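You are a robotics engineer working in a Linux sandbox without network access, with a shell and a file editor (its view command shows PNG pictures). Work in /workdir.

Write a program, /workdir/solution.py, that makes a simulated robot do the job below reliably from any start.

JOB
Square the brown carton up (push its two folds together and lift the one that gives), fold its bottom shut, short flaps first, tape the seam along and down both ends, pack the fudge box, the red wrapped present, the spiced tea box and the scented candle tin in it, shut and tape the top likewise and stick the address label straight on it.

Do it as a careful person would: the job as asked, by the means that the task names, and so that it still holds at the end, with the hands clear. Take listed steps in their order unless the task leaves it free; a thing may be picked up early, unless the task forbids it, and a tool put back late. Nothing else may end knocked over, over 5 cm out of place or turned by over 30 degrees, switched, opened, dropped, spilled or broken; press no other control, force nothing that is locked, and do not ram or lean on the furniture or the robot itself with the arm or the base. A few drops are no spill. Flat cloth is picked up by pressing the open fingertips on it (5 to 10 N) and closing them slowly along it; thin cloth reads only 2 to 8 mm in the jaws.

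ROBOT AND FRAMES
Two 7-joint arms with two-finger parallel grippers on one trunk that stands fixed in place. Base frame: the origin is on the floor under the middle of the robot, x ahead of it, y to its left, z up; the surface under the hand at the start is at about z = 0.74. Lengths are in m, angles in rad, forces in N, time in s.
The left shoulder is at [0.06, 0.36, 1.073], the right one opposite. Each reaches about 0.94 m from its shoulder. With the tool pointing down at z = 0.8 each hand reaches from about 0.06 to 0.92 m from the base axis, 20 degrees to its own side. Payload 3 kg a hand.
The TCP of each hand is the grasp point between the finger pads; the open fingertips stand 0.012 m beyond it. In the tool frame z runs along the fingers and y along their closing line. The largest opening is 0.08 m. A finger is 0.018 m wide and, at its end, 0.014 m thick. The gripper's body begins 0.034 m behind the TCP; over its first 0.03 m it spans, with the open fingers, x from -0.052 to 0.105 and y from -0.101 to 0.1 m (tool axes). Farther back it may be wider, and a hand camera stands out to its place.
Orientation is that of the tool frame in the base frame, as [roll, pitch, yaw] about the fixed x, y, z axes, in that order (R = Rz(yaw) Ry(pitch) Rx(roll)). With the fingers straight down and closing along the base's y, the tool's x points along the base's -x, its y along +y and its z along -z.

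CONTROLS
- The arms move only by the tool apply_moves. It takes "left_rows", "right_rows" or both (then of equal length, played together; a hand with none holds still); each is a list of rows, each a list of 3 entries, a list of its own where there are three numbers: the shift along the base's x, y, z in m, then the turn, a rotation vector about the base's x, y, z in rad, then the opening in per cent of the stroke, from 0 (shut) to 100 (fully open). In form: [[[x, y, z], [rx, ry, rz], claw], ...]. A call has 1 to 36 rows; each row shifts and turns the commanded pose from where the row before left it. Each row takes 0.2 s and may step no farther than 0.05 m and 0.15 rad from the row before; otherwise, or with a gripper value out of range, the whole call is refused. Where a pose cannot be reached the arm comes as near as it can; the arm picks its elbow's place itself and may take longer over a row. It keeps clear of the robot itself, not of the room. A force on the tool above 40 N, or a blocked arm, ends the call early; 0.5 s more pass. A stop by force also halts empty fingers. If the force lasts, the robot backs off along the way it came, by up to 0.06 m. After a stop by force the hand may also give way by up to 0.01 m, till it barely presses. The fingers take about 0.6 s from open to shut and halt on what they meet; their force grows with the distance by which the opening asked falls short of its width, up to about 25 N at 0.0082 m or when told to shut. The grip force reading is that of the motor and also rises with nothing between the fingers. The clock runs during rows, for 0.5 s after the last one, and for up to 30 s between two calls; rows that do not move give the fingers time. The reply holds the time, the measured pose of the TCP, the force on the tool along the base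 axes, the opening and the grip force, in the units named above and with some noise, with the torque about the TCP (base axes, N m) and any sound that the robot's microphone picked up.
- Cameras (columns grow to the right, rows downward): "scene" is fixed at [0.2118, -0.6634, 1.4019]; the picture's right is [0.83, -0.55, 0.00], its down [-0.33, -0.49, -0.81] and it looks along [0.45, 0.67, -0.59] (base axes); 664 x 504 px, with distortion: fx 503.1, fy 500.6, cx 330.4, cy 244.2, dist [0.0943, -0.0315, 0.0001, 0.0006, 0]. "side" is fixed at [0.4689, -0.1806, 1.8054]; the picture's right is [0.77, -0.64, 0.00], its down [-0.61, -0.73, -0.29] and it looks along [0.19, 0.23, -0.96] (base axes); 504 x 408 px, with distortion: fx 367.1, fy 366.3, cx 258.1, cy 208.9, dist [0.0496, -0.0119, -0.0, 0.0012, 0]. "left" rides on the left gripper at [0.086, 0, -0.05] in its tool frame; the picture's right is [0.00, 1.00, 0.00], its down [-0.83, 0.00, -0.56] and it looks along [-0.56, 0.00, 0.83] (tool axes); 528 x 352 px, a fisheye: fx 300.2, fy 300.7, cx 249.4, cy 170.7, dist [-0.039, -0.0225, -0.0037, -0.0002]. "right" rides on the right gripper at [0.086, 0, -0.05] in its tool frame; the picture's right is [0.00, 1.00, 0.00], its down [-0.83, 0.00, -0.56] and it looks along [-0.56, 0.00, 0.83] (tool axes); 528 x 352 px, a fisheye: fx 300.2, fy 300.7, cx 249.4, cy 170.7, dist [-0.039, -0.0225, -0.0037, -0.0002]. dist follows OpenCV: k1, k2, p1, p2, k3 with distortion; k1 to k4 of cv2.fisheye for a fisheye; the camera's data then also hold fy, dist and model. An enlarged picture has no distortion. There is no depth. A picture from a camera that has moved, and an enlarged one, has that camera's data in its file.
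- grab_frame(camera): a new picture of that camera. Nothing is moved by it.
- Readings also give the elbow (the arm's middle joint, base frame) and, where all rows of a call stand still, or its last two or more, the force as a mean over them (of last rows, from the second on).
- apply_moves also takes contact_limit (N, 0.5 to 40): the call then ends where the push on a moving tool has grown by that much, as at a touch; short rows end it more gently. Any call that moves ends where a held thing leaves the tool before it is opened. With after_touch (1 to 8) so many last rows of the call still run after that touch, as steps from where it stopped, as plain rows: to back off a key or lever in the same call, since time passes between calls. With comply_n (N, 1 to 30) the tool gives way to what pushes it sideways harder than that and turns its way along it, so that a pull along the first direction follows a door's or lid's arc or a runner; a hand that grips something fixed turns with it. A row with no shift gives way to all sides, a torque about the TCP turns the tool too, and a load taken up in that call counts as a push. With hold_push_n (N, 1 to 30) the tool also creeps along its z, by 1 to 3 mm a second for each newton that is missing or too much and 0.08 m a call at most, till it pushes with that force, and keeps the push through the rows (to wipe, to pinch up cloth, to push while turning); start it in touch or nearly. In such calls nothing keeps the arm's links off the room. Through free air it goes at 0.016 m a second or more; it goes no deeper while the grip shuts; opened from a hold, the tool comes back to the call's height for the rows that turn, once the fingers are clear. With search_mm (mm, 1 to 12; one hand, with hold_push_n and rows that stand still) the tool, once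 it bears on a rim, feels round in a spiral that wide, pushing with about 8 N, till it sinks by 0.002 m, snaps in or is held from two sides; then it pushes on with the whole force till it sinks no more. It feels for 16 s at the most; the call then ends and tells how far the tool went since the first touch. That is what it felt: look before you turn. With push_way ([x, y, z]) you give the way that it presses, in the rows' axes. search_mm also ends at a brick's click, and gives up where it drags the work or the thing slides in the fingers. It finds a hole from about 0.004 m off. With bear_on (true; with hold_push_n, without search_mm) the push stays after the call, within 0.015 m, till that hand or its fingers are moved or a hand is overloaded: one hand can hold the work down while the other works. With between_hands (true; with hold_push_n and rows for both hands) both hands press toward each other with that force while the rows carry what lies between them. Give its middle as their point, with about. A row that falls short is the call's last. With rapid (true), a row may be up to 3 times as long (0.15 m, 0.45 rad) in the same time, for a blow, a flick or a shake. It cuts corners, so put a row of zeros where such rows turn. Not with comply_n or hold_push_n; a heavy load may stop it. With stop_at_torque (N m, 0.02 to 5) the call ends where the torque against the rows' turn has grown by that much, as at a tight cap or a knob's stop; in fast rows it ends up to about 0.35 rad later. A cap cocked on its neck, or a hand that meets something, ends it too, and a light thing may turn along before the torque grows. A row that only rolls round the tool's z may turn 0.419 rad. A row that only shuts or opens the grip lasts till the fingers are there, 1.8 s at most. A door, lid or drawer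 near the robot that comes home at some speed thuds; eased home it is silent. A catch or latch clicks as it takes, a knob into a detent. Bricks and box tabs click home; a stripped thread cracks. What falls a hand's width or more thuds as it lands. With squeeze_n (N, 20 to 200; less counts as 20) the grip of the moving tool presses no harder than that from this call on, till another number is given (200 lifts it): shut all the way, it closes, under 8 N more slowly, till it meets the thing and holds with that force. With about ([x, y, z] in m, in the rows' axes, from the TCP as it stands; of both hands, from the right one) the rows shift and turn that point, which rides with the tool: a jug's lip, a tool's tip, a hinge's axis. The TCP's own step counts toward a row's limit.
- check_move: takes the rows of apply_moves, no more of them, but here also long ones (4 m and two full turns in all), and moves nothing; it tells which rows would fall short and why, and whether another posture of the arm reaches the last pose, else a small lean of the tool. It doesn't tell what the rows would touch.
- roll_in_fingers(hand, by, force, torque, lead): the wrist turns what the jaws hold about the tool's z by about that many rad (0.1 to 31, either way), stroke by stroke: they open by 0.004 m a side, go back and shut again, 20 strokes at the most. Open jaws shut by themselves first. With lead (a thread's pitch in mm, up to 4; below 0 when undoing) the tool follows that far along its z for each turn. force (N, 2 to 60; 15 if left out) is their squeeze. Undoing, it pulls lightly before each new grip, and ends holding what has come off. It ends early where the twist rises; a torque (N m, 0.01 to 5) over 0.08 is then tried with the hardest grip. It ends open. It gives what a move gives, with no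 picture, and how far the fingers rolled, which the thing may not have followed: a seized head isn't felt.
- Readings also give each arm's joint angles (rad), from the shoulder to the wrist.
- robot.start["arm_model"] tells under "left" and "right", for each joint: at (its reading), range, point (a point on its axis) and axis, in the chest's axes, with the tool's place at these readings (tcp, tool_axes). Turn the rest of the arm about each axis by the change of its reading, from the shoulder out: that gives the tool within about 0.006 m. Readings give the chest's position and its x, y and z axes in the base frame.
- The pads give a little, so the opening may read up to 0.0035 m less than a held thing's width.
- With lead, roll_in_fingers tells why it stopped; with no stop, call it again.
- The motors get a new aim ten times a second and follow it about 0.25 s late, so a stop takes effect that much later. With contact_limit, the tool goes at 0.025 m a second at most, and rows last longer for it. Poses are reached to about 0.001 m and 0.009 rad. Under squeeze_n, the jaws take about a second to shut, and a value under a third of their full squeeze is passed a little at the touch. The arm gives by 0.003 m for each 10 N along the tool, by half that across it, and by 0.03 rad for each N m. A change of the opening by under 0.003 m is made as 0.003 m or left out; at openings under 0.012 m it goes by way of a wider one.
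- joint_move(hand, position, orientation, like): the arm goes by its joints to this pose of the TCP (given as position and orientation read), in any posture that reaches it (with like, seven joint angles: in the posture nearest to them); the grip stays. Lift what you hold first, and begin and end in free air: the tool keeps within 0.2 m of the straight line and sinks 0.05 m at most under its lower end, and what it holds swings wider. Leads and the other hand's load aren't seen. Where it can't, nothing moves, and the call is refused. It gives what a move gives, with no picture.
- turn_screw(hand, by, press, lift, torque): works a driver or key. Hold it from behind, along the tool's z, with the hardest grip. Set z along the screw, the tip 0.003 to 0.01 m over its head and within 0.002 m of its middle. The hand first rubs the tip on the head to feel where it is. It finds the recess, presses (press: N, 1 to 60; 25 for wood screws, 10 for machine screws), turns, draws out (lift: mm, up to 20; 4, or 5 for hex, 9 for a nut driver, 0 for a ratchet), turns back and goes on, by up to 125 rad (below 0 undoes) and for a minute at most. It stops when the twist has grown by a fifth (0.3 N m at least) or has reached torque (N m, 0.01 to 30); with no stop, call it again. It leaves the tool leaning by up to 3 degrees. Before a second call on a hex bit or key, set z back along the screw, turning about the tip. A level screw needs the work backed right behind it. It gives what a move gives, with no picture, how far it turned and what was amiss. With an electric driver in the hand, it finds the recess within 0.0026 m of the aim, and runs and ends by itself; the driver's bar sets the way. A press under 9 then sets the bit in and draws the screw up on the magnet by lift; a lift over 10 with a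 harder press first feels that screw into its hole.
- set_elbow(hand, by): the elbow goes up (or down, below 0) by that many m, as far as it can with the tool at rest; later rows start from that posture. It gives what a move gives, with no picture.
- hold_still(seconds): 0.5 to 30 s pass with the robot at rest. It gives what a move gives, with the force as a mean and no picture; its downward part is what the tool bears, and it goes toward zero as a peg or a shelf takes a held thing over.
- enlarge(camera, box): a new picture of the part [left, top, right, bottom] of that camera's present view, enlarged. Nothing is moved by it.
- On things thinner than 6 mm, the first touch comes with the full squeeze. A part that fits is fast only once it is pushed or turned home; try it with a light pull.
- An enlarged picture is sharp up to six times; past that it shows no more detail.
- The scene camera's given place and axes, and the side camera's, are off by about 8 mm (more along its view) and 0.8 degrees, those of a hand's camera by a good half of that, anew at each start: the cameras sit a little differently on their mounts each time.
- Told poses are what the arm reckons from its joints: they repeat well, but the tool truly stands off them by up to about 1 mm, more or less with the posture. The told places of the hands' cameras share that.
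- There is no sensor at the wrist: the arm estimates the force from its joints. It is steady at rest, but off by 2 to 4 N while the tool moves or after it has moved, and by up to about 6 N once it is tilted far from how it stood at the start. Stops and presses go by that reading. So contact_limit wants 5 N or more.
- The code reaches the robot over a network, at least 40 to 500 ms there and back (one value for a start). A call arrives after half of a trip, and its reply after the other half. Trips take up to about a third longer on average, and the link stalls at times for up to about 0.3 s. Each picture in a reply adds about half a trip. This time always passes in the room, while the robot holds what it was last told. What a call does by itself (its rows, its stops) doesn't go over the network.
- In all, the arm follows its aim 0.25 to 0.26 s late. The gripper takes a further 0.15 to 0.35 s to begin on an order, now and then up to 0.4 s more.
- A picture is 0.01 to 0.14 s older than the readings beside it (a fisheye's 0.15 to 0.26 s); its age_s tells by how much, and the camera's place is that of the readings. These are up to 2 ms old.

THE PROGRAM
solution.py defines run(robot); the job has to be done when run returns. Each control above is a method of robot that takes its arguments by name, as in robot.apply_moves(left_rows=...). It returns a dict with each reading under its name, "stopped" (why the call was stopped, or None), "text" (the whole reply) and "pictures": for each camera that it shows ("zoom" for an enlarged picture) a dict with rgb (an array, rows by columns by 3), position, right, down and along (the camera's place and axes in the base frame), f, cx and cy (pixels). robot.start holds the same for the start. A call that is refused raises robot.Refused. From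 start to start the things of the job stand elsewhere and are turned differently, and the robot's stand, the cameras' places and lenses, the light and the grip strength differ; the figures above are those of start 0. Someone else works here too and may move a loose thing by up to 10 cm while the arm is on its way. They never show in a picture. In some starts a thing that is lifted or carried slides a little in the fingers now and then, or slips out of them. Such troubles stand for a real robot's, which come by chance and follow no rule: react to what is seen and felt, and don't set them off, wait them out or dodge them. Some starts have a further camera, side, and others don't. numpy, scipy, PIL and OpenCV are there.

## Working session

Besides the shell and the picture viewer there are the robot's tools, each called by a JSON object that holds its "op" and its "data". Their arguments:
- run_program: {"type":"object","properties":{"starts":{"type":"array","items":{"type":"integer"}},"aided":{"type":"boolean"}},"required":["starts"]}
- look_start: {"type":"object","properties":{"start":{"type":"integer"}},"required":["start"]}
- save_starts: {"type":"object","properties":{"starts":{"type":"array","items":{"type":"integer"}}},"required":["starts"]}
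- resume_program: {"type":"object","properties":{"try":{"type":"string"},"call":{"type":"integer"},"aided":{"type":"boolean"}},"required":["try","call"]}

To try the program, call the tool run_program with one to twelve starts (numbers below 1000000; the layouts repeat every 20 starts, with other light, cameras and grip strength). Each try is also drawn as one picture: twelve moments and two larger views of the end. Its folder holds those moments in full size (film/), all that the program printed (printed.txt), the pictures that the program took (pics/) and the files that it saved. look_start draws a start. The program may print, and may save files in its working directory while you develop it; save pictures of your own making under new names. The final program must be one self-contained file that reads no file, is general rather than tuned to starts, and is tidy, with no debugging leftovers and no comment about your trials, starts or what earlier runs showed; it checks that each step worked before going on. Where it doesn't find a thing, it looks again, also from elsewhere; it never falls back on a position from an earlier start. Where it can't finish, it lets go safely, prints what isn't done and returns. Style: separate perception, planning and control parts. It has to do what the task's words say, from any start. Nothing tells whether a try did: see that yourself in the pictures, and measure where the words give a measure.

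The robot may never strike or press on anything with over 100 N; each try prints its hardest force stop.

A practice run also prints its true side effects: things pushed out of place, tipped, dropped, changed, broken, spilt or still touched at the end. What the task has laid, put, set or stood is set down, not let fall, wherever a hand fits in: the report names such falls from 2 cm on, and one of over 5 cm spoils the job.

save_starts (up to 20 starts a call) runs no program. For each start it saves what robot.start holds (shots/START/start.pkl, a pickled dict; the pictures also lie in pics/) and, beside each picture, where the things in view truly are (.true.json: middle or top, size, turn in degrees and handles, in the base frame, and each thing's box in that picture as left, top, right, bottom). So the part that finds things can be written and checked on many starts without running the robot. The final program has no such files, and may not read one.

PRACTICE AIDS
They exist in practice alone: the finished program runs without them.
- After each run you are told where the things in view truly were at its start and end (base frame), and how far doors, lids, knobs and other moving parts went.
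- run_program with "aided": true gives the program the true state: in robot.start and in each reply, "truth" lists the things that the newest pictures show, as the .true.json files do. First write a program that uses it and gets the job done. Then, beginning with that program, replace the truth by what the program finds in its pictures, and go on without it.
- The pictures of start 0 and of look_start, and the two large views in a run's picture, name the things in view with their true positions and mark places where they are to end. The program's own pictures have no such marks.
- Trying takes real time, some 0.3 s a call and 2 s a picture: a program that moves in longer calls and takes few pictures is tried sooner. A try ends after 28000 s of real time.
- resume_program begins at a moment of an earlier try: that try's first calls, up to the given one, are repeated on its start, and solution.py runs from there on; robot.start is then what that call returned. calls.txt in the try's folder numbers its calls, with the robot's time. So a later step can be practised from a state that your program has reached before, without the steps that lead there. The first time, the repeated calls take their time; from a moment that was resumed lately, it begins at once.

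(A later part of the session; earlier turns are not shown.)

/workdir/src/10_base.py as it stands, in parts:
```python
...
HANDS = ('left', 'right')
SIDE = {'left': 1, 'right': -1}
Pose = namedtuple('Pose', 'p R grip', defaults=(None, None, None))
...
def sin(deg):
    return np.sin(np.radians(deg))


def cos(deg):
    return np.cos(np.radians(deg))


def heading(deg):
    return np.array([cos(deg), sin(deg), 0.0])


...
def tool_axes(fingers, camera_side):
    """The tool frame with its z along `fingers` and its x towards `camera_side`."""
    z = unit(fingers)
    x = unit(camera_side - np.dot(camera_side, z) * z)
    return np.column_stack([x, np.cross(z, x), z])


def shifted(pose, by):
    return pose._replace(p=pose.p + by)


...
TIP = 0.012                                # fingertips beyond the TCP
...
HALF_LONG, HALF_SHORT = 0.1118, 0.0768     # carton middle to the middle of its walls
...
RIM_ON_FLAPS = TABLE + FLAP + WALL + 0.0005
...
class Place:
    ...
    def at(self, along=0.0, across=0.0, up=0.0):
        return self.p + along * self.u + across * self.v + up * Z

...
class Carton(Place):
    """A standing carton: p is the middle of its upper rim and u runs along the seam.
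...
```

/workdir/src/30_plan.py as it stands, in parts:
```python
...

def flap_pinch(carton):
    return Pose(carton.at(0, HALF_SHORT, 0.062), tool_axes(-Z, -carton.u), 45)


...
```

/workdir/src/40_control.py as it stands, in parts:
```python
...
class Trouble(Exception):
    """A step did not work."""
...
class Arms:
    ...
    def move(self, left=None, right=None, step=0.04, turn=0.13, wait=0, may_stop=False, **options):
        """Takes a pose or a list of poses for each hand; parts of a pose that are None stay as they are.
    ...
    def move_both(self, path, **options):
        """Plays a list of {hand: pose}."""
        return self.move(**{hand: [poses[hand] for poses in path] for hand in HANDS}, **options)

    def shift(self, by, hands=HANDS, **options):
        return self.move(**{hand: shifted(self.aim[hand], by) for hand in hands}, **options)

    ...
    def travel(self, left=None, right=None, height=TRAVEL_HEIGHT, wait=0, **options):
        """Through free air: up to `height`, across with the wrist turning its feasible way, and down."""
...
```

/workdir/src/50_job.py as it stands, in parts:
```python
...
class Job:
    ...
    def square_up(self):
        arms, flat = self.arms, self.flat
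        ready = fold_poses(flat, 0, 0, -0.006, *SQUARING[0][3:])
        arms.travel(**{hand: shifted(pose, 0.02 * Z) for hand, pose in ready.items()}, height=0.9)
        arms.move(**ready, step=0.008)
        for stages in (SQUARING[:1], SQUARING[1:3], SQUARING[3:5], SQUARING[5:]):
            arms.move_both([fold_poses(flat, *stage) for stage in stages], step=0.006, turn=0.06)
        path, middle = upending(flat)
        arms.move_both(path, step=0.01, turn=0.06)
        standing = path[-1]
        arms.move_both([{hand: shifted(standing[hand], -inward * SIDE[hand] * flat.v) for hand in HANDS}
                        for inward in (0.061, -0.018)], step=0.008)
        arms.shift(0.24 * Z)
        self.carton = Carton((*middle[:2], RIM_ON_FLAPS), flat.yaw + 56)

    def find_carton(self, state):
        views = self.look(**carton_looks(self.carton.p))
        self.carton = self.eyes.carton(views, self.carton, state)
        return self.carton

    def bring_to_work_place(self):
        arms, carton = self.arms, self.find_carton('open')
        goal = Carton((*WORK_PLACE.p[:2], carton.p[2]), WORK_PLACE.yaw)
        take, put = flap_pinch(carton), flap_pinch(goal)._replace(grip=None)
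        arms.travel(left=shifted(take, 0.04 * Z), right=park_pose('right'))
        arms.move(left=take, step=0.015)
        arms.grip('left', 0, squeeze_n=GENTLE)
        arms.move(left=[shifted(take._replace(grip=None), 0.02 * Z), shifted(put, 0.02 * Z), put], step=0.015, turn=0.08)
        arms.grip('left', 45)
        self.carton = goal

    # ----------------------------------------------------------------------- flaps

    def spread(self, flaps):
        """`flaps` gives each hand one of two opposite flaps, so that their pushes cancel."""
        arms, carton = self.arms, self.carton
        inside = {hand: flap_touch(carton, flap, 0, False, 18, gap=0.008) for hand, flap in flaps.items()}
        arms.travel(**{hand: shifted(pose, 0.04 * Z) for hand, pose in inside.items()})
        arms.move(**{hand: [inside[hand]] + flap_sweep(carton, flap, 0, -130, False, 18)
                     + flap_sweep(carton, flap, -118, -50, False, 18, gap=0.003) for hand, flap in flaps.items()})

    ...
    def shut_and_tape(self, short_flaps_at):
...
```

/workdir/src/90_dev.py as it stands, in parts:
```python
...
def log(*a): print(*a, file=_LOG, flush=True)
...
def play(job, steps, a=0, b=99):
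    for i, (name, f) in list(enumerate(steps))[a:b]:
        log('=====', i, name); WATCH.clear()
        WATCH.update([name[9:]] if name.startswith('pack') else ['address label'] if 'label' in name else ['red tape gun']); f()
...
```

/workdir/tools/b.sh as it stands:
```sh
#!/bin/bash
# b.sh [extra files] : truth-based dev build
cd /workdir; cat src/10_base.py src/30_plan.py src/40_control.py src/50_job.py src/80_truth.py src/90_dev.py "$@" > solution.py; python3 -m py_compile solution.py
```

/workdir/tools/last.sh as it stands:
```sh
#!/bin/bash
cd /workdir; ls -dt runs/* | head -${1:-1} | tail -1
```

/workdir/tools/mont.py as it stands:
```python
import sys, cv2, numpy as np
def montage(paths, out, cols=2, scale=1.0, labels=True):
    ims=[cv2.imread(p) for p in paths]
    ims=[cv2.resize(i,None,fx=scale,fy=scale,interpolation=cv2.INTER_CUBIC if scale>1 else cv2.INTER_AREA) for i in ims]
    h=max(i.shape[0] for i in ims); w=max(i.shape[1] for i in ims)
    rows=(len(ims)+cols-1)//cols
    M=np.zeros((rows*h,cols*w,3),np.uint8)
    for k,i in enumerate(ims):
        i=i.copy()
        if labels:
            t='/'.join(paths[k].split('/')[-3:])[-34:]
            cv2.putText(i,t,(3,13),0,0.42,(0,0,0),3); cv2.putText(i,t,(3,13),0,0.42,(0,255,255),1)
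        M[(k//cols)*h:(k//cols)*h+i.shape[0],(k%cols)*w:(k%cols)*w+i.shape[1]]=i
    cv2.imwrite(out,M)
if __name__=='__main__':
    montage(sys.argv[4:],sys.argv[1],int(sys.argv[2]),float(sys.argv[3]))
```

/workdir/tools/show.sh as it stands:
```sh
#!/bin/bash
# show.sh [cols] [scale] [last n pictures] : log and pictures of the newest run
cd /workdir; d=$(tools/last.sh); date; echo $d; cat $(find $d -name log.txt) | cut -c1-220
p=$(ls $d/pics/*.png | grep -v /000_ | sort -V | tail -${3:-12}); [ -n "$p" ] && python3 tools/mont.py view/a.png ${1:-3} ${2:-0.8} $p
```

View /workdir/runs/041_start0/film.png

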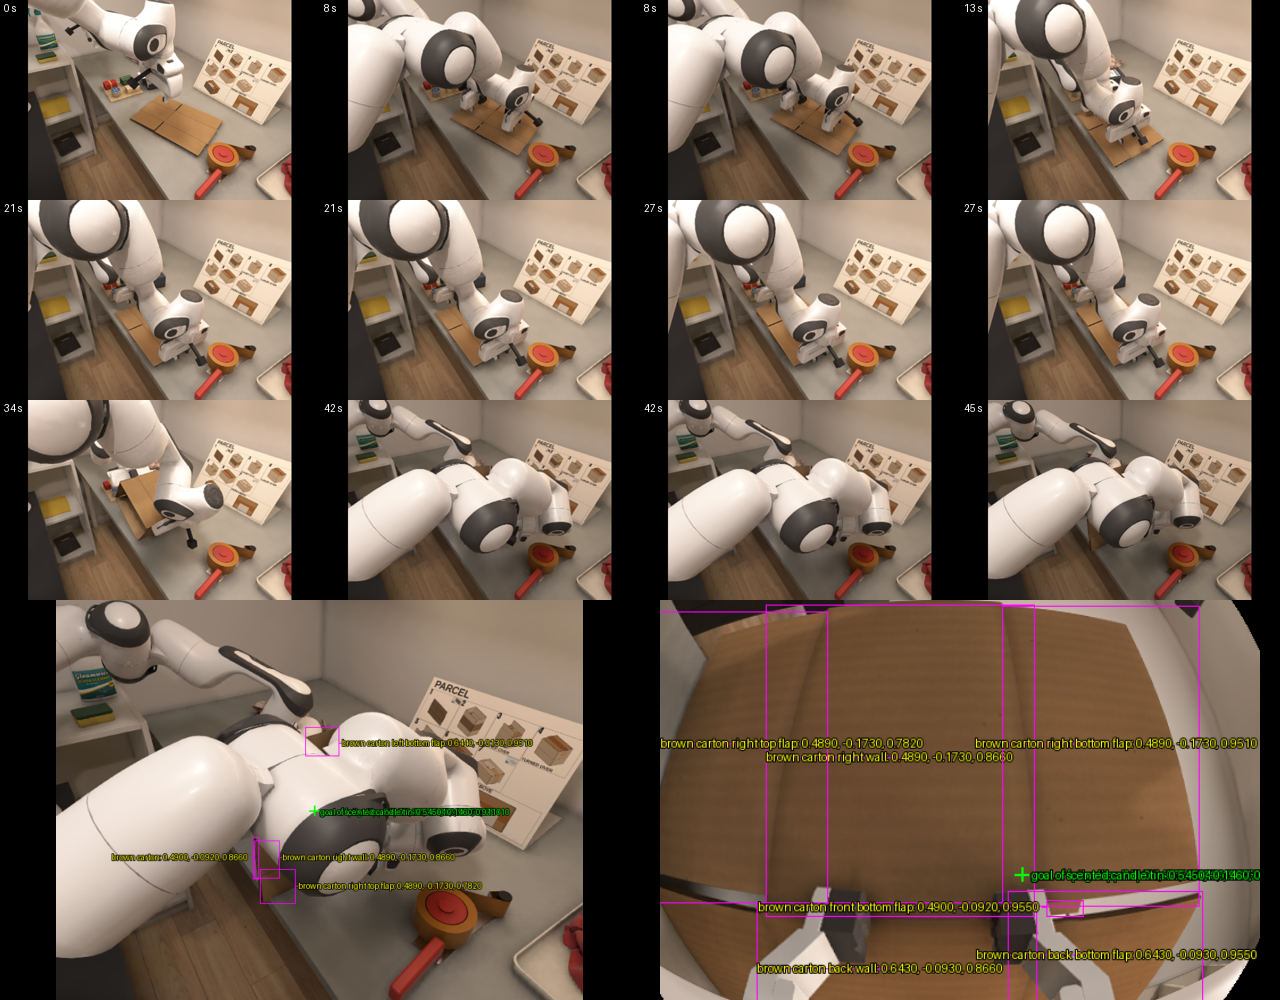

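```bash
cd /workdir; cat > dev/t1.py <<'E'
CALL0=16
def main(job,steps):
    arms=job.arms; arms.aim={h:p._replace(grip=48) for h,p in arms.aim.items()}
    r=arms.robot; r.grab_frame(camera='side'); log(arms.reading['left_joint angles'],arms.reading['right_joint angles'],arms.reading['left_elbow'],arms.reading['right_elbow'],arms.aim)
    st=dict(arms.aim); at=lambda d:{h:shifted(st[h],-d*SIDE[h]*Y) for h in HANDS}
    arms.move(**at(0.03),step=0.008)
    for hold in (0,10):
        arms.move(**at(0.066),step=0.002,contact_limit=7,may_stop=True); log([ (arms.aim[h].p-st[h].p) for h in HANDS])
        r.grab_frame(camera='side')
        if hold: arms.move(left=Pose(),right=Pose(),wait=36)
        arms.move(**at(-0.018),step=0.008,wait=3)
        arms.move(**at(0.03),step=0.008)
    arms.move(**at(-0.018),step=0.008,wait=3)
    arms.shift(0.24*Z); r.grab_frame(camera='side')
E
tools/b.sh dev/t1.py
```

```text
(no output)
```

{"op": "resume_program", "data": {"try": "041_start0", "call": 16, "aided": true}}

```text
start 0: the program ran to its end; ended at 76 s after 15 calls; force stops 0; side effects: none; picture: runs/042_start0/film.png
truly, at the start (base frame, m): brown carton middle [0.653, -0.055, 0.742], turned -70.0 degrees; fudge box middle [0.62, 0.207, 0.761], turned -6.0 degrees; brown carton inside top [0.611, -0.07, 0.818], turned -70.0 degrees; red wrapped present middle [0.528, 0.307, 0.763], turned -4.0 degrees; spiced tea box middle [0.628, 0.299, 0.765], turned -1.0 degrees; scented candle tin middle [0.522, 0.213, 0.764], turned -94.0 degrees; address label middle [0.736, 0.219, 0.815], turned -101.0 degrees; brown carton back bottom flap middle [0.622, -0.226, 0.751], turned to 0.0 degrees (shut 90.0, open 0.0); brown carton front bottom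 flap middle [0.57, -0.086, 0.742], turned to 0.0 degrees (shut 90.0, open 0.0); brown carton right bottom flap middle [0.638, -0.258, 0.744], turned to -0.0 degrees (shut 90.0, open 0.0); brown carton left bottom flap middle [0.561, -0.052, 0.748], turned to 0.0 degrees (shut 90.0, open 0.0); plywood mat middle [0.575, 0.256, 0.743], turned -94.0 degrees; brown carton back wall middle [0.705, -0.195, 0.751], turned to 178.0 degrees (shut 90.0, open 0.0); brown carton right wall middle [0.718, -0.228, 0.744], turned to 2.0 degrees (shut 90.0, open 0.0); brown carton left wall middle [0.641, -0.022, 0.748], turned to 2.0 degrees (shut 90.0, open 0.0); red tape gun middle [0.648, -0.417, 0.769], turned 10.0 degrees
truly, at the end (base frame, m): brown carton middle [0.494, -0.057, 0.866], turned -127.0 degrees; fudge box middle [0.62, 0.207, 0.761], turned -6.0 degrees; brown carton inside top [0.555, -0.103, 0.911], turned -127.0 degrees; red wrapped present middle [0.528, 0.307, 0.763], turned -4.0 degrees; spiced tea box middle [0.628, 0.299, 0.765], turned -1.0 degrees; scented candle tin middle [0.522, 0.213, 0.764], turned -94.0 degrees; address label middle [0.736, 0.219, 0.815], turned -101.0 degrees; brown carton left bottom flap middle [0.628, -0.004, 0.951], turned to -0.0 degrees (shut 90.0, open 0.0); brown carton right bottom flap middle [0.494, -0.183, 0.951], turned to 0.1 degrees (shut 90.0, open 0.0); brown carton back bottom flap middle [0.629, -0.13, 0.955], turned to -0.0 degrees (shut 90.0, open 0.0); brown carton front bottom flap middle [0.494, -0.057, 0.955], turned to 0.0 degrees (shut 90.0, open 0.0); brown carton left wall middle [0.628, -0.004, 0.866], turned to 98.8 degrees (shut 90.0, open 0.0); brown carton right wall middle [0.494, -0.183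, 0.866], turned to 98.8 degrees (shut 90.0, open 0.0); brown carton back wall middle [0.629, -0.13, 0.866], turned to 81.2 degrees (shut 90.0, open 0.0); brown carton left top flap middle [0.628, -0.004, 0.782], turned to -0.0 degrees (shut 90.0, open 0.0); brown carton right top flap middle [0.494, -0.183, 0.782], turned to 0.1 degrees (shut 90.0, open 0.0)
truly, parts that move: brown carton back bottom flap turns from 90 (shut) to 0 (open) degrees: 0 at the start, 0 to 0 on the way, -0 at the end; brown carton front bottom flap turns from 90 (shut) to 0 (open) degrees: 0 at the start, 0 to 0 on the way, 0 at the end; brown carton right bottom flap turns from 90 (shut) to 0 (open) degrees: -0 at the start, -0 to 0.1 on the way, 0.1 at the end; brown carton left bottom flap turns from 90 (shut) to 0 (open) degrees: 0 at the start, 0 to 0 on the way, -0 at the end; brown carton back wall turns from 90 (shut) to 0 (open) degrees: 178 at the start, 45 to 178 on the way, 81.2 at the end; brown carton right wall turns from 90 (shut) to 0 (open) degrees: 2 at the start, 2 to 135 on the way, 98.8 at the end; brown carton left wall turns from 90 (shut) to 0 (open) degrees: 2 at the start, 2 to 135 on the way, 98.8 at the end; brown carton left top flap turns from 90 (shut) to 0 (open) degrees: 0 at the start, 0 to 0 on the way, -0 at the end
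```

```bash
cd /workdir; sed -i 's/cut -c1-220/cut -c1-${W:-240}/' tools/show.sh; tools/show.sh 2 1.2 4
```

```text
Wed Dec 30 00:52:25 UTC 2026
runs/042_start0
17 grab_frame side [] C[0.519, -0.071, 0.866] y-113.0 t90 bW=92 bb=-0 fb=0 ft=0 lW=88 lb=-0 lt=-0 rW=88 rb=0
[-0.443, 1.272, 0.908, 1.499, 0.438, 1.538, -0.604] [-0.129, 1.061, 0.134, 1.276, 0.682, 2.185, -0.995] [0.374, 0.437, 1.1179] [0.374, -0.3901, 1.1561] {'left': Pose(p=array([0.5641, 0.0449, 0.8779]), R=array([[-0.7098,  0.0044, -0.7044],
       [ 0.7044,  0.0002, -0.7098],
       [-0.003 , -1.    , -0.0032]]), grip=48), 'right': Pose(p=array([ 0.5678, -0.2291,  0.8781]), R=array([[-0.5722,  0.001 , -0.8201],
       [-0.8201,  0.0018,  0.5722],
       [ 0.002 ,  1.    , -0.0002]]), grip=48)}
18 t44  L[5, 0, 6] o38.6 R[0, -4, 2] o38.4 | C[0.504, -0.093, 0.866] y-122.0 t90 bW=55 bb=-0 fb=0 ft=0 lW=125 lb=-0 lt=-0 rW=125 rb=0
19 t47  L[4, 0, 5] o38.6 R[-2, -3, 2] o38.4 | C[0.486, -0.092, 0.866] y-134.0 t90 bW=45 bb=-0 bt=0 fb=0 lW=135 lb=-0 lt=-0 rW=135 rb=0 !! stopped in row 10 (right hand): the force on the tool changed by as much as was asked; the commanded p
[array([ 0.0006, -0.0432, -0.0005]), array([ 0.0003,  0.0438, -0.0001])]
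20 grab_frame side [] C[0.486, -0.092, 0.866] y-134.0 t90 bW=45 bb=-0 bt=0 fb=0 lW=135 lb=-0 lt=-0 rW=135 rb=0
21 t50  L[5, -1, 6] o38.6 R[-1, 0, 1] o38.4 | C[0.496, -0.053, 0.866] y-126.0 t90 bW=85 bb=-0 bt=0 fb=0 lW=95 lb=-0 lt=-0 rW=95 rb=0
22 t53  L[5, 0, 5] o38.4 R[0, -1, 2] o38.2 | C[0.486, -0.081, 0.866] y-133.0 t90 bW=55 bb=-0 bt=0 fb=0 lW=125 lb=-0 lt=-0 rW=125 rb=0
23 t56  L[5, 0, 7] o38.6 R[0, -2, 2] o38.4 | C[0.486, -0.093, 0.866] y-133.0 t90 bW=45 bb=-0 bt=0 fb=0 lW=135 lb=-0 lt=-0 rW=135 rb=0 !! stopped in row 10 (right hand): the force on the tool changed by as much as was asked; the commanded po
[array([-0.0009, -0.0433, -0.0001]), array([0.    , 0.0434, 0.0004])]
24 grab_frame side [] C[0.486, -0.093, 0.866] y-133.0 t90 bW=45 bb=-0 bt=0 fb=0 lW=135 lb=-0 lt=-0 rW=135 rb=0
25 t64  L[5, 0, 7] o38.4 R[0, -1, 2] o38.2 | C[0.485, -0.092, 0.866] y-134.0 t90 bW=45 bb=-0 bt=0 fb=0 lW=135 lb=-0 lt=-0 rW=135 rb=0
26 t65  L[5, 0, 7] o38.4 R[0, -2, 2] o38.2 | C[0.485, -0.092, 0.866] y-134.0 t90 bW=45 bb=-0 bt=0 fb=0 lW=135 lb=-0 lt=-0 rW=135 rb=0
27 t69  L[3, 0, 7] o38.6 R[-1, -1, 2] o38.4 | C[0.495, -0.055, 0.866] y-127.0 t90 bW=82 bb=-0 bt=0 fb=0 lW=98 lb=-0 lt=-0 rW=98 rb=0
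28 t71  L[5, 0, 5] o38.6 R[-1, -3, 0] o38.4 | C[0.487, -0.08, 0.866] y-133.0 t90 bW=56 bb=-0 bt=0 fb=0 lW=124 lb=-0 lt=-0 rW=124 rb=0
29 t73  L[5, -2, 5] o38.6 R[-1, -2, 1] o38.4 | C[0.494, -0.057, 0.866] y-127.0 t90 bW=81 bb=-0 bt=0 fb=0 lW=99 lb=-0 lt=-0 rW=99 rb=0
30 t76  L[4, -3, 5] o38.6 R[0, -1, 1] o38.4 | C[0.494, -0.057, 0.866] y-127.0 t90 bW=81 bb=-0 bt=0 fb=0 lW=99 lb=-0 lt=-0 rW=99 rb=0
31 grab_frame side [] C[0.494, -0.057, 0.866] y-127.0 t90 bW=81 bb=-0 bt=0 fb=0 lW=99 lb=-0 lt=-0 rW=99 rb=0
```

View /workdir/view/a.png

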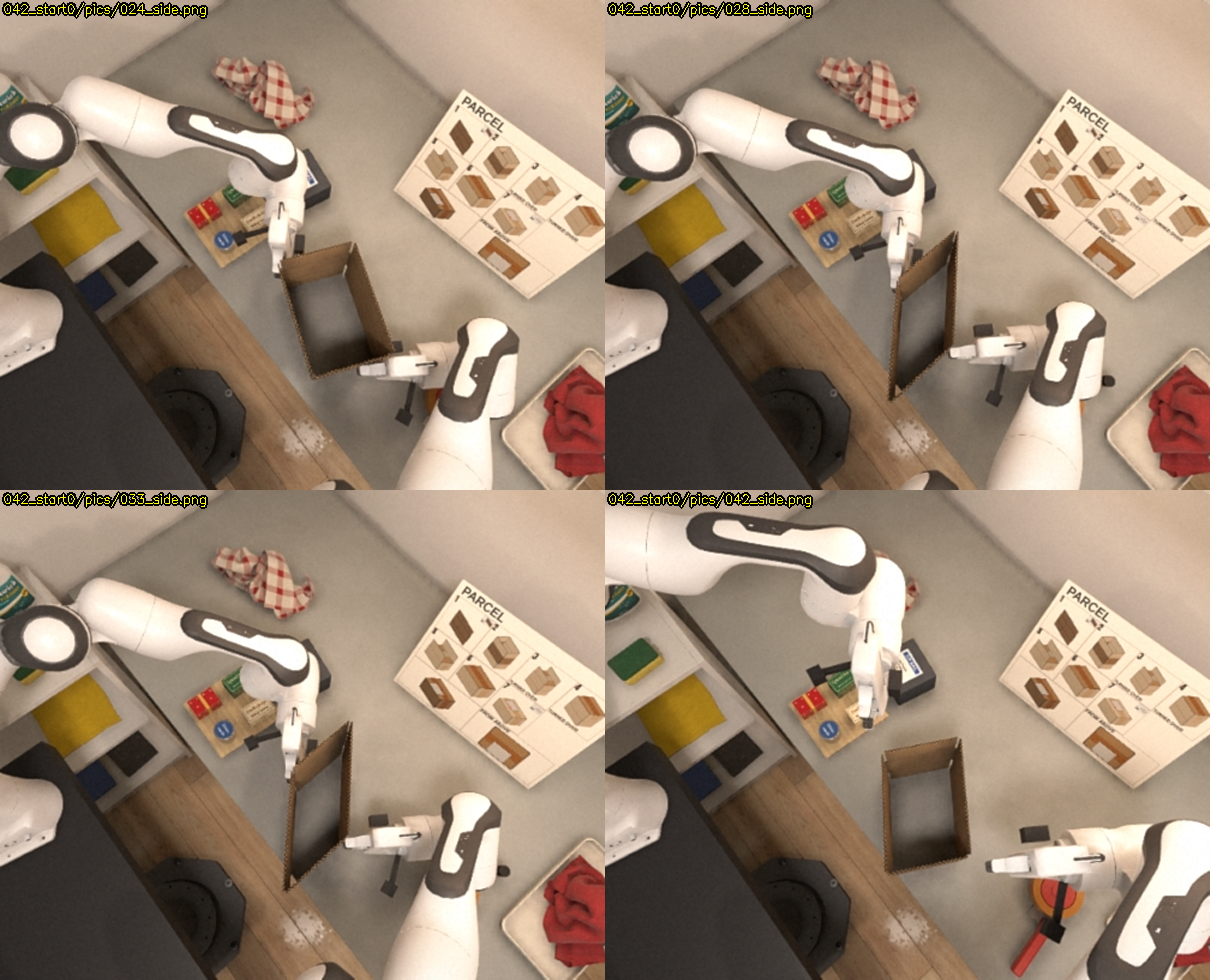

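```bash
cd /workdir; for r in 016 017 018 019 020 021; do echo == $r; grep -h -o "lW=[0-9.]*\|rW=[0-9.]*\|lb=[-0-9.]*" $(find runs/${r}_start9 -name log.txt) | tr '\n' ' ' | cut -c1-700; echo; done
```

```text
== 016
lW=103.8 lb=0.0 rW=103.8 lW=118.9 lb=0.0 rW=118.9 lW=130.9 lb=0.0 rW=130.9 lW=133.4 lb=0.0 rW=133.4 lW=134.7 lb=0.0 rW=134.7 

== 017
lW=93.6 lb=0.0 rW=93.6 lW=93.6 lb=0.0 rW=93.6 lW=89.8 lb=46.9 rW=89.8 lW=89.4 lb=22.0 rW=89.4 lW=90.3 lb=85.0 rW=90.3 lW=90.2 lb=43.7 rW=90.2 lW=89.0 lb=114.8 rW=89.0 lW=89.0 lb=60.7 rW=89.0 lW=87.9 lb=119.1 rW=87.9 lW=87.6 lb=74.4 rW=87.6 lW=88.3 lb=119.0 rW=88.3 lW=87.5 lb=81.8 rW=87.5 lW=87.5 lb=81.2 rW=87.5 

== 018
lW=87.4 lb=71.0 rW=87.4 lW=87.4 lb=71.0 rW=87.4 lW=87.4 lb=71.0 rW=87.4 lW=89.6 lb=71.3 rW=89.6 lW=89.7 lb=71.6 rW=89.7 lW=89.7 lb=71.8 rW=89.7 lW=89.6 lb=72.1 rW=89.6 lW=89.6 lb=72.3 rW=89.6 lW=89.6 lb=72.5 rW=89.6 lW=89.6 lb=72.8 rW=89.6 lW=89.6 lb=73.1 rW=89.6 lW=89.6 lb=74.0 rW=89.6 lW=89.6 lb=74.3 rW=89.6 lW=89.7 lb=74.6 rW=89.7 lW=89.7 lb=75.1 rW=89.7 lW=87.5 lb=71.0 rW=87.5 

== 019
lb=71.0 rW=87.5 lb=71.0 rW=87.5 lb=71.0 rW=87.5 lb=71.0 rW=87.5 lb=71.0 rW=87.5 lW=87.5 lb=71.0 rW=87.5 lW=87.5 lb=71.0 rW=87.5 lW=87.5 lb=71.0 rW=87.5 lW=87.5 lb=71.0 rW=87.5 lW=87.5 lb=71.0 rW=87.5 lW=87.5 lb=71.0 rW=87.5 

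== 020
lb=71.0 rW=87.5 lb=70.9 rW=87.4 lb=70.9 rW=87.4 lb=70.9 rW=87.3 lb=70.9 rW=87.3 lW=86.2 lb=70.9 rW=86.2 lW=86.2 lb=70.9 rW=86.2 

== 021
lW=86.2 lb=70.9 rW=86.2 lW=86.2 lb=82.0 rW=86.2 lW=87.4 lb=88.3 rW=87.4 lW=87.4 lb=90.4 rW=87.4 lW=87.4 lb=95.3 rW=87.4 lW=87.4 lb=96.6 rW=87.4 lW=87.4 lb=96.6 rW=87.4 lW=87.4 lb=96.6 rW=87.4 lW=87.4 lb=96.6 rW=87.4 lW=87.4 lb=71.1 rW=87.4 lW=87.4 lb=90.1 rW=87.4 lW=87.4 lb=90.3 rW=87.4 lW=87.4 lb=90.3 rW=87.4 lW=87.4 lb=90.3 rW=87.4 lW=87.4 lb=90.3 rW=87.4 lW=87.4 lb=92.9 rW=87.4 lW=87.4 lb=96.8 rW=87.4 lW=87.3 lb=71.1 rW=87.3 lW=87.3 lb=71.1 rW=87.3 
```

```bash
cd /workdir; python3 - <<'E'
import re
p='src/30_plan.py'; s=open(p).read()
s=s.replace('''def flap_pinch(carton):''','''def corner_poses(carton, sign, angle, gap=0.0, lift=0.0):
    """Fingertips astride the two corners of one diagonal, squeezed till these corners open to `angle`."""
    diagonal = HALF_LONG * carton.u + sign * HALF_SHORT * heading(carton.yaw + 90 + carton.shear)
    bearing = np.degrees(np.arctan2(diagonal[1], diagonal[0]))
    half = np.sqrt(HALF_LONG ** 2 + HALF_SHORT ** 2 + 2 * HALF_LONG * HALF_SHORT * cos(angle))
    poses = {}
    for hand in HANDS:
        way = bearing if sin(bearing) * SIDE[hand] > 0 else bearing + 180
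        out = heading(way + 16 * sign)
        tip = carton.at(up=lift - 0.022) + half * heading(way) + (0.002 + gap - 0.008 * cos(angle / 2) / sin(angle / 2)) * out
        R = tool_axes(-cos(52) * Z - sin(52) * out, out)
        poses[hand] = Pose(tip - R @ [-0.009, 0, TIP], R, 20)
    return poses


def flap_pinch(carton):''')
open(p,'w').write(s)
p='src/50_job.py'; s=open(p).read()
s=s.replace("for inward in (0.061, -0.018)]","for inward in (0.035, -0.018)]")
s=s.replace('''    # ----------------------------------------------------------------------- flaps
''','''    def true_square(self):
        """Card springs back, so the longer diagonal is squeezed a little farther each time."""
        arms, beyond = self.arms, {1: 36, -1: 36}
        for _ in range(6):
            carton = self.find_carton('open')
            if abs(carton.shear) < 1.8:
                return
            sign = -1 if carton.shear > 0 else 1
            beyond[sign] = min(beyond[sign] + abs(carton.shear), 45)
            loose = 90 - abs(carton.shear)
            arms.travel(**corner_poses(carton, sign, loose, gap=0.02, lift=0.03))
            arms.move(**corner_poses(carton, sign, loose, gap=0.015))
            arms.move_both([corner_poses(carton, sign, a) for a in np.linspace(loose, 90 + beyond[sign], 5)]
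                           + [corner_poses(carton, sign, loose, gap=0.015)], step=0.008)
        raise Trouble('the carton does not stay square')

    # ----------------------------------------------------------------------- flaps
''')
s=s.replace('''        self.find_carton('open')
        self.spread({'left': 'left', 'right': 'right'})
        self.shut_and_tape(0)''','''        self.true_square()
        self.spread({'left': 'left', 'right': 'right'})
        self.shut_and_tape(0)''')
open(p,'w').write(s)
E
cat > dev/t1.py <<'E'
CALL0=31
def main(job,steps):
    job.carton=Carton((0.56,-0.1,RIM_ON_FLAPS),56); play(job,steps,2)
E
tools/b.sh dev/t1.py
```

```text
(no output)
```

{"op": "resume_program", "data": {"try": "042_start0", "call": 31, "aided": true}}

```text
start 0: the program ran to its end; ended at 120 s after 16 calls; force stops 0; side effects: parcel left bottom is still touched; parcel right bottom is still touched; picture: runs/043_start0/film.png
truly, at the start (base frame, m): brown carton middle [0.653, -0.055, 0.742], turned -70.0 degrees; fudge box middle [0.62, 0.207, 0.761], turned -6.0 degrees; brown carton inside top [0.611, -0.07, 0.818], turned -70.0 degrees; red wrapped present middle [0.528, 0.307, 0.763], turned -4.0 degrees; spiced tea box middle [0.628, 0.299, 0.765], turned -1.0 degrees; scented candle tin middle [0.522, 0.213, 0.764], turned -94.0 degrees; address label middle [0.736, 0.219, 0.815], turned -101.0 degrees; brown carton back bottom flap middle [0.622, -0.226, 0.751], turned to 0.0 degrees (shut 90.0, open 0.0); brown carton front bottom flap middle [0.57, -0.086, 0.742], turned to 0.0 degrees (shut 90.0, open 0.0); brown carton right bottom flap middle [0.638, -0.258, 0.744], turned to -0.0 degrees (shut 90.0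, open 0.0); brown carton left bottom flap middle [0.561, -0.052, 0.748], turned to 0.0 degrees (shut 90.0, open 0.0); plywood mat middle [0.575, 0.256, 0.743], turned -94.0 degrees; brown carton back wall middle [0.705, -0.195, 0.751], turned to 178.0 degrees (shut 90.0, open 0.0); brown carton right wall middle [0.718, -0.228, 0.744], turned to 2.0 degrees (shut 90.0, open 0.0); brown carton left wall middle [0.641, -0.022, 0.748], turned to 2.0 degrees (shut 90.0, open 0.0); red tape gun middle [0.648, -0.417, 0.769], turned 10.0 degrees
truly, at the end (base frame, m): brown carton middle [0.58, -0.011, 0.866], turned 174.0 degrees; fudge box middle [0.62, 0.207, 0.761], turned -6.0 degrees; brown carton inside top [0.571, -0.087, 0.911], turned 174.0 degrees; red wrapped present middle [0.528, 0.307, 0.763], turned -4.0 degrees; spiced tea box middle [0.628, 0.299, 0.765], turned -1.0 degrees; scented candle tin middle [0.522, 0.213, 0.764], turned -94.0 degrees; address label middle [0.736, 0.219, 0.815], turned -101.0 degrees; brown carton right bottom flap middle [0.495, -0.08, 0.904], turned to 103.3 degrees (shut 90.0, open 0.0); brown carton left bottom flap middle [0.646, -0.094, 0.899], turned to 111.9 degrees (shut 90.0, open 0.0); brown carton left wall middle [0.681, -0.099, 0.866], turned to 88.3 degrees (shut 90.0, open 0.0); brown carton right wall middle [0.458, -0.075, 0.866], turned to 88.3 degrees (shut 90.0, open 0.0); brown carton back wall middle [0.559, -0.163, 0.866], turned to 91.7 degrees (shut 90.0, open 0.0); brown carton back bottom flap middle [0.556, -0.197, 0.935], turned to -62.4 degrees (shut 90.0, open 0.0); brown carton front bottom flap middle [0.583, 0.023, 0.935], turned to -62.9 degrees (shut 90.0, open 0.0); brown carton left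 top flap middle [0.681, -0.099, 0.782], turned to -0.0 degrees (shut 90.0, open 0.0); brown carton right top flap middle [0.458, -0.075, 0.782], turned to 0.1 degrees (shut 90.0, open 0.0)
truly, parts that move: brown carton back bottom flap turns from 90 (shut) to 0 (open) degrees: 0 at the start, -62.6 to 0 on the way, -62.4 at the end; brown carton front bottom flap turns from 90 (shut) to 0 (open) degrees: 0 at the start, -63.1 to 0.2 on the way, -62.9 at the end; brown carton right bottom flap turns from 90 (shut) to 0 (open) degrees: -0 at the start, -0 to 103.3 on the way, 103.3 at the end; brown carton left bottom flap turns from 90 (shut) to 0 (open) degrees: 0 at the start, 0 to 111.9 on the way, 111.9 at the end; brown carton back wall turns from 90 (shut) to 0 (open) degrees: 178 at the start, 45 to 178 on the way, 91.7 at the end; brown carton right wall turns from 90 (shut) to 0 (open) degrees: 2 at the start, 2 to 135 on the way, 88.3 at the end; brown carton left wall turns from 90 (shut) to 0 (open) degrees: 2 at the start, 2 to 135 on the way, 88.3 at the end; brown carton right top flap turns from 90 (shut) to 0 (open) degrees: 0.2 at the start, 0.1 to 0.2 on the way, 0.1 at the end
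<run_path>.Trouble: a move was stopped: out of reach
```

```bash
cd /workdir; cat > tools/l.sh <<'E'
#!/bin/bash
# l.sh [run dir] : short log
cd /workdir; d=${1:-$(tools/last.sh)}; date; echo $d; cat $(find $d -name log.txt) | grep -v "grab_frame\|^  File\|^    " | sed 's/=-0 /=0 /g; s/ [a-z][bt]=0\b//g; s/, /,/g; s/ bW=[0-9]*//; s/ gun\[.*t0//' | cut -c1-${W:-200}
E
chmod +x tools/l.sh; tools/l.sh
```

```text
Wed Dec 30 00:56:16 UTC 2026
runs/043_start0
===== 2 carry
32 t80 look:490 L[-1,0,1] o79.8 R[0,0,1] o80.0 | C[0.494,-0.057,0.866] y-127.0 t90 lW=99 rW=99
35 t86 bring_to_work_place:533 L[0,0,2] o36.1 R[0,0,1] o80.0 | C[0.494,-0.057,0.866] y-127.0 t90 lW=99 rW=99
36 t88 bring_to_work_place:534 L[0,0,2] o36.1 R[0,0,1] o80.0 | C[0.494,-0.057,0.866] y-127.0 t90 lW=99 rW=99
37 t90 bring_to_work_place:535 L[0,0,2] o3.4 R[0,0,1] o80.0 | C[0.493,-0.056,0.866] y-127.0 t90 lW=92 rW=92
38 t95 bring_to_work_place:536 L[1,0,2] o3.4 R[0,0,0] o80.0 | C[0.579,-0.012,0.867] y172.0 t90 lW=89 rW=89
39 t97 bring_to_work_place:537 L[0,1,1] o36.3 R[1,0,0] o80.0 | C[0.579,-0.012,0.866] y172.0 t90 lW=89 rW=89
===== 3 shut and tape the bottom
40 t100 look:490 L[0,0,1] o80.0 R[2,0,1] o80.0 | C[0.579,-0.012,0.866] y172.0 t90 lW=89 rW=89
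43 t105 spread:562 L[0,0,1] o56.1 R[0,0,2] o56.1 | C[0.579,-0.012,0.866] y172.0 t90 lW=89 rW=89
44 t110 spread:563 L[-2,1,2] o56.1 R[0,1,-1] o56.1 | C[0.579,-0.011,0.866] y173.0 t90 bb=-63 fb=-63 lW=88 rW=88
45 t114 fold_short_flaps:570 L[-1,0,1] o56.1 R[1,1,1] o56.1 | C[0.579,-0.011,0.866] y173.0 t90 bb=-63 fb=-63 lW=88 rW=88
46 t115 fold_short_flaps:570 L[-1,-1,1] o56.1 R[-1,0,0] o56.1 | C[0.579,-0.011,0.866] y173.0 t90 bb=-63 fb=-63 lW=88 rW=88
47 t120 fold_short_flaps:571 L[1,-4,5] o56.1 R[-4,0,3] o55.9 | C[0.58,-0.011,0.866] y174.0 t90 bb=-62 fb=-63 lW=88 lb=112 rW=88 rb=103 left hand out of reach,approached as far as the arm can: row 14 (
Traceback (most recent call last):
<run_path>.Trouble: a move was stopped: out of reach
```

```bash
cd /workdir; ls; ls src tools dev runs | head -150; wc -l src/*
```

```text
__pycache__
dev
pics
runs
shots
solution.py
src
start0
tools
view
dev:
e1.py
e10.py
e11.py
e12.py
e13.py
e14.py
e15.py
e16.py
e17.py
e18.py
e19.py
e2.py
e20.py
e21.py
e22.py
e23.py
e24.py
e25.py
e26.py
e27.py
e28.py
e29.py
e3.py
e30.py
e31.py
e32.py
e4.py
e5.py
e6.py
e7.py
e8.py
e9.py
lib0.py
t1.py

runs:
002_start0
003_start9
004_start9
005_start9
006_start9
007_start9
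008_start9
009_start9
010_start9
011_start9
012_start9
013_start9
014_start9
015_start9
016_start9
017_start9
018_start9
019_start9
020_start9
021_start9
022_start9
023_start9
024_start9
025_start9
026_start9
027_start9
028_start9
029_start9
030_start9
031_start9
032_start9
033_start9
034_start9
035_start9
036_start9
037_start9
038_start9
039_start9
040_start9
041_start0
042_start0
043_start0

src:
10_base.py
30_plan.py
40_control.py
50_job.py
80_truth.py
90_dev.py

tools:
b.sh
ik.py
l.sh
last.sh
mk.sh
mont.py
rect.py
show.sh
  128 src/10_base.py
  226 src/30_plan.py
  123 src/40_control.py
  252 src/50_job.py
   11 src/80_truth.py
   52 src/90_dev.py
  792 total
```

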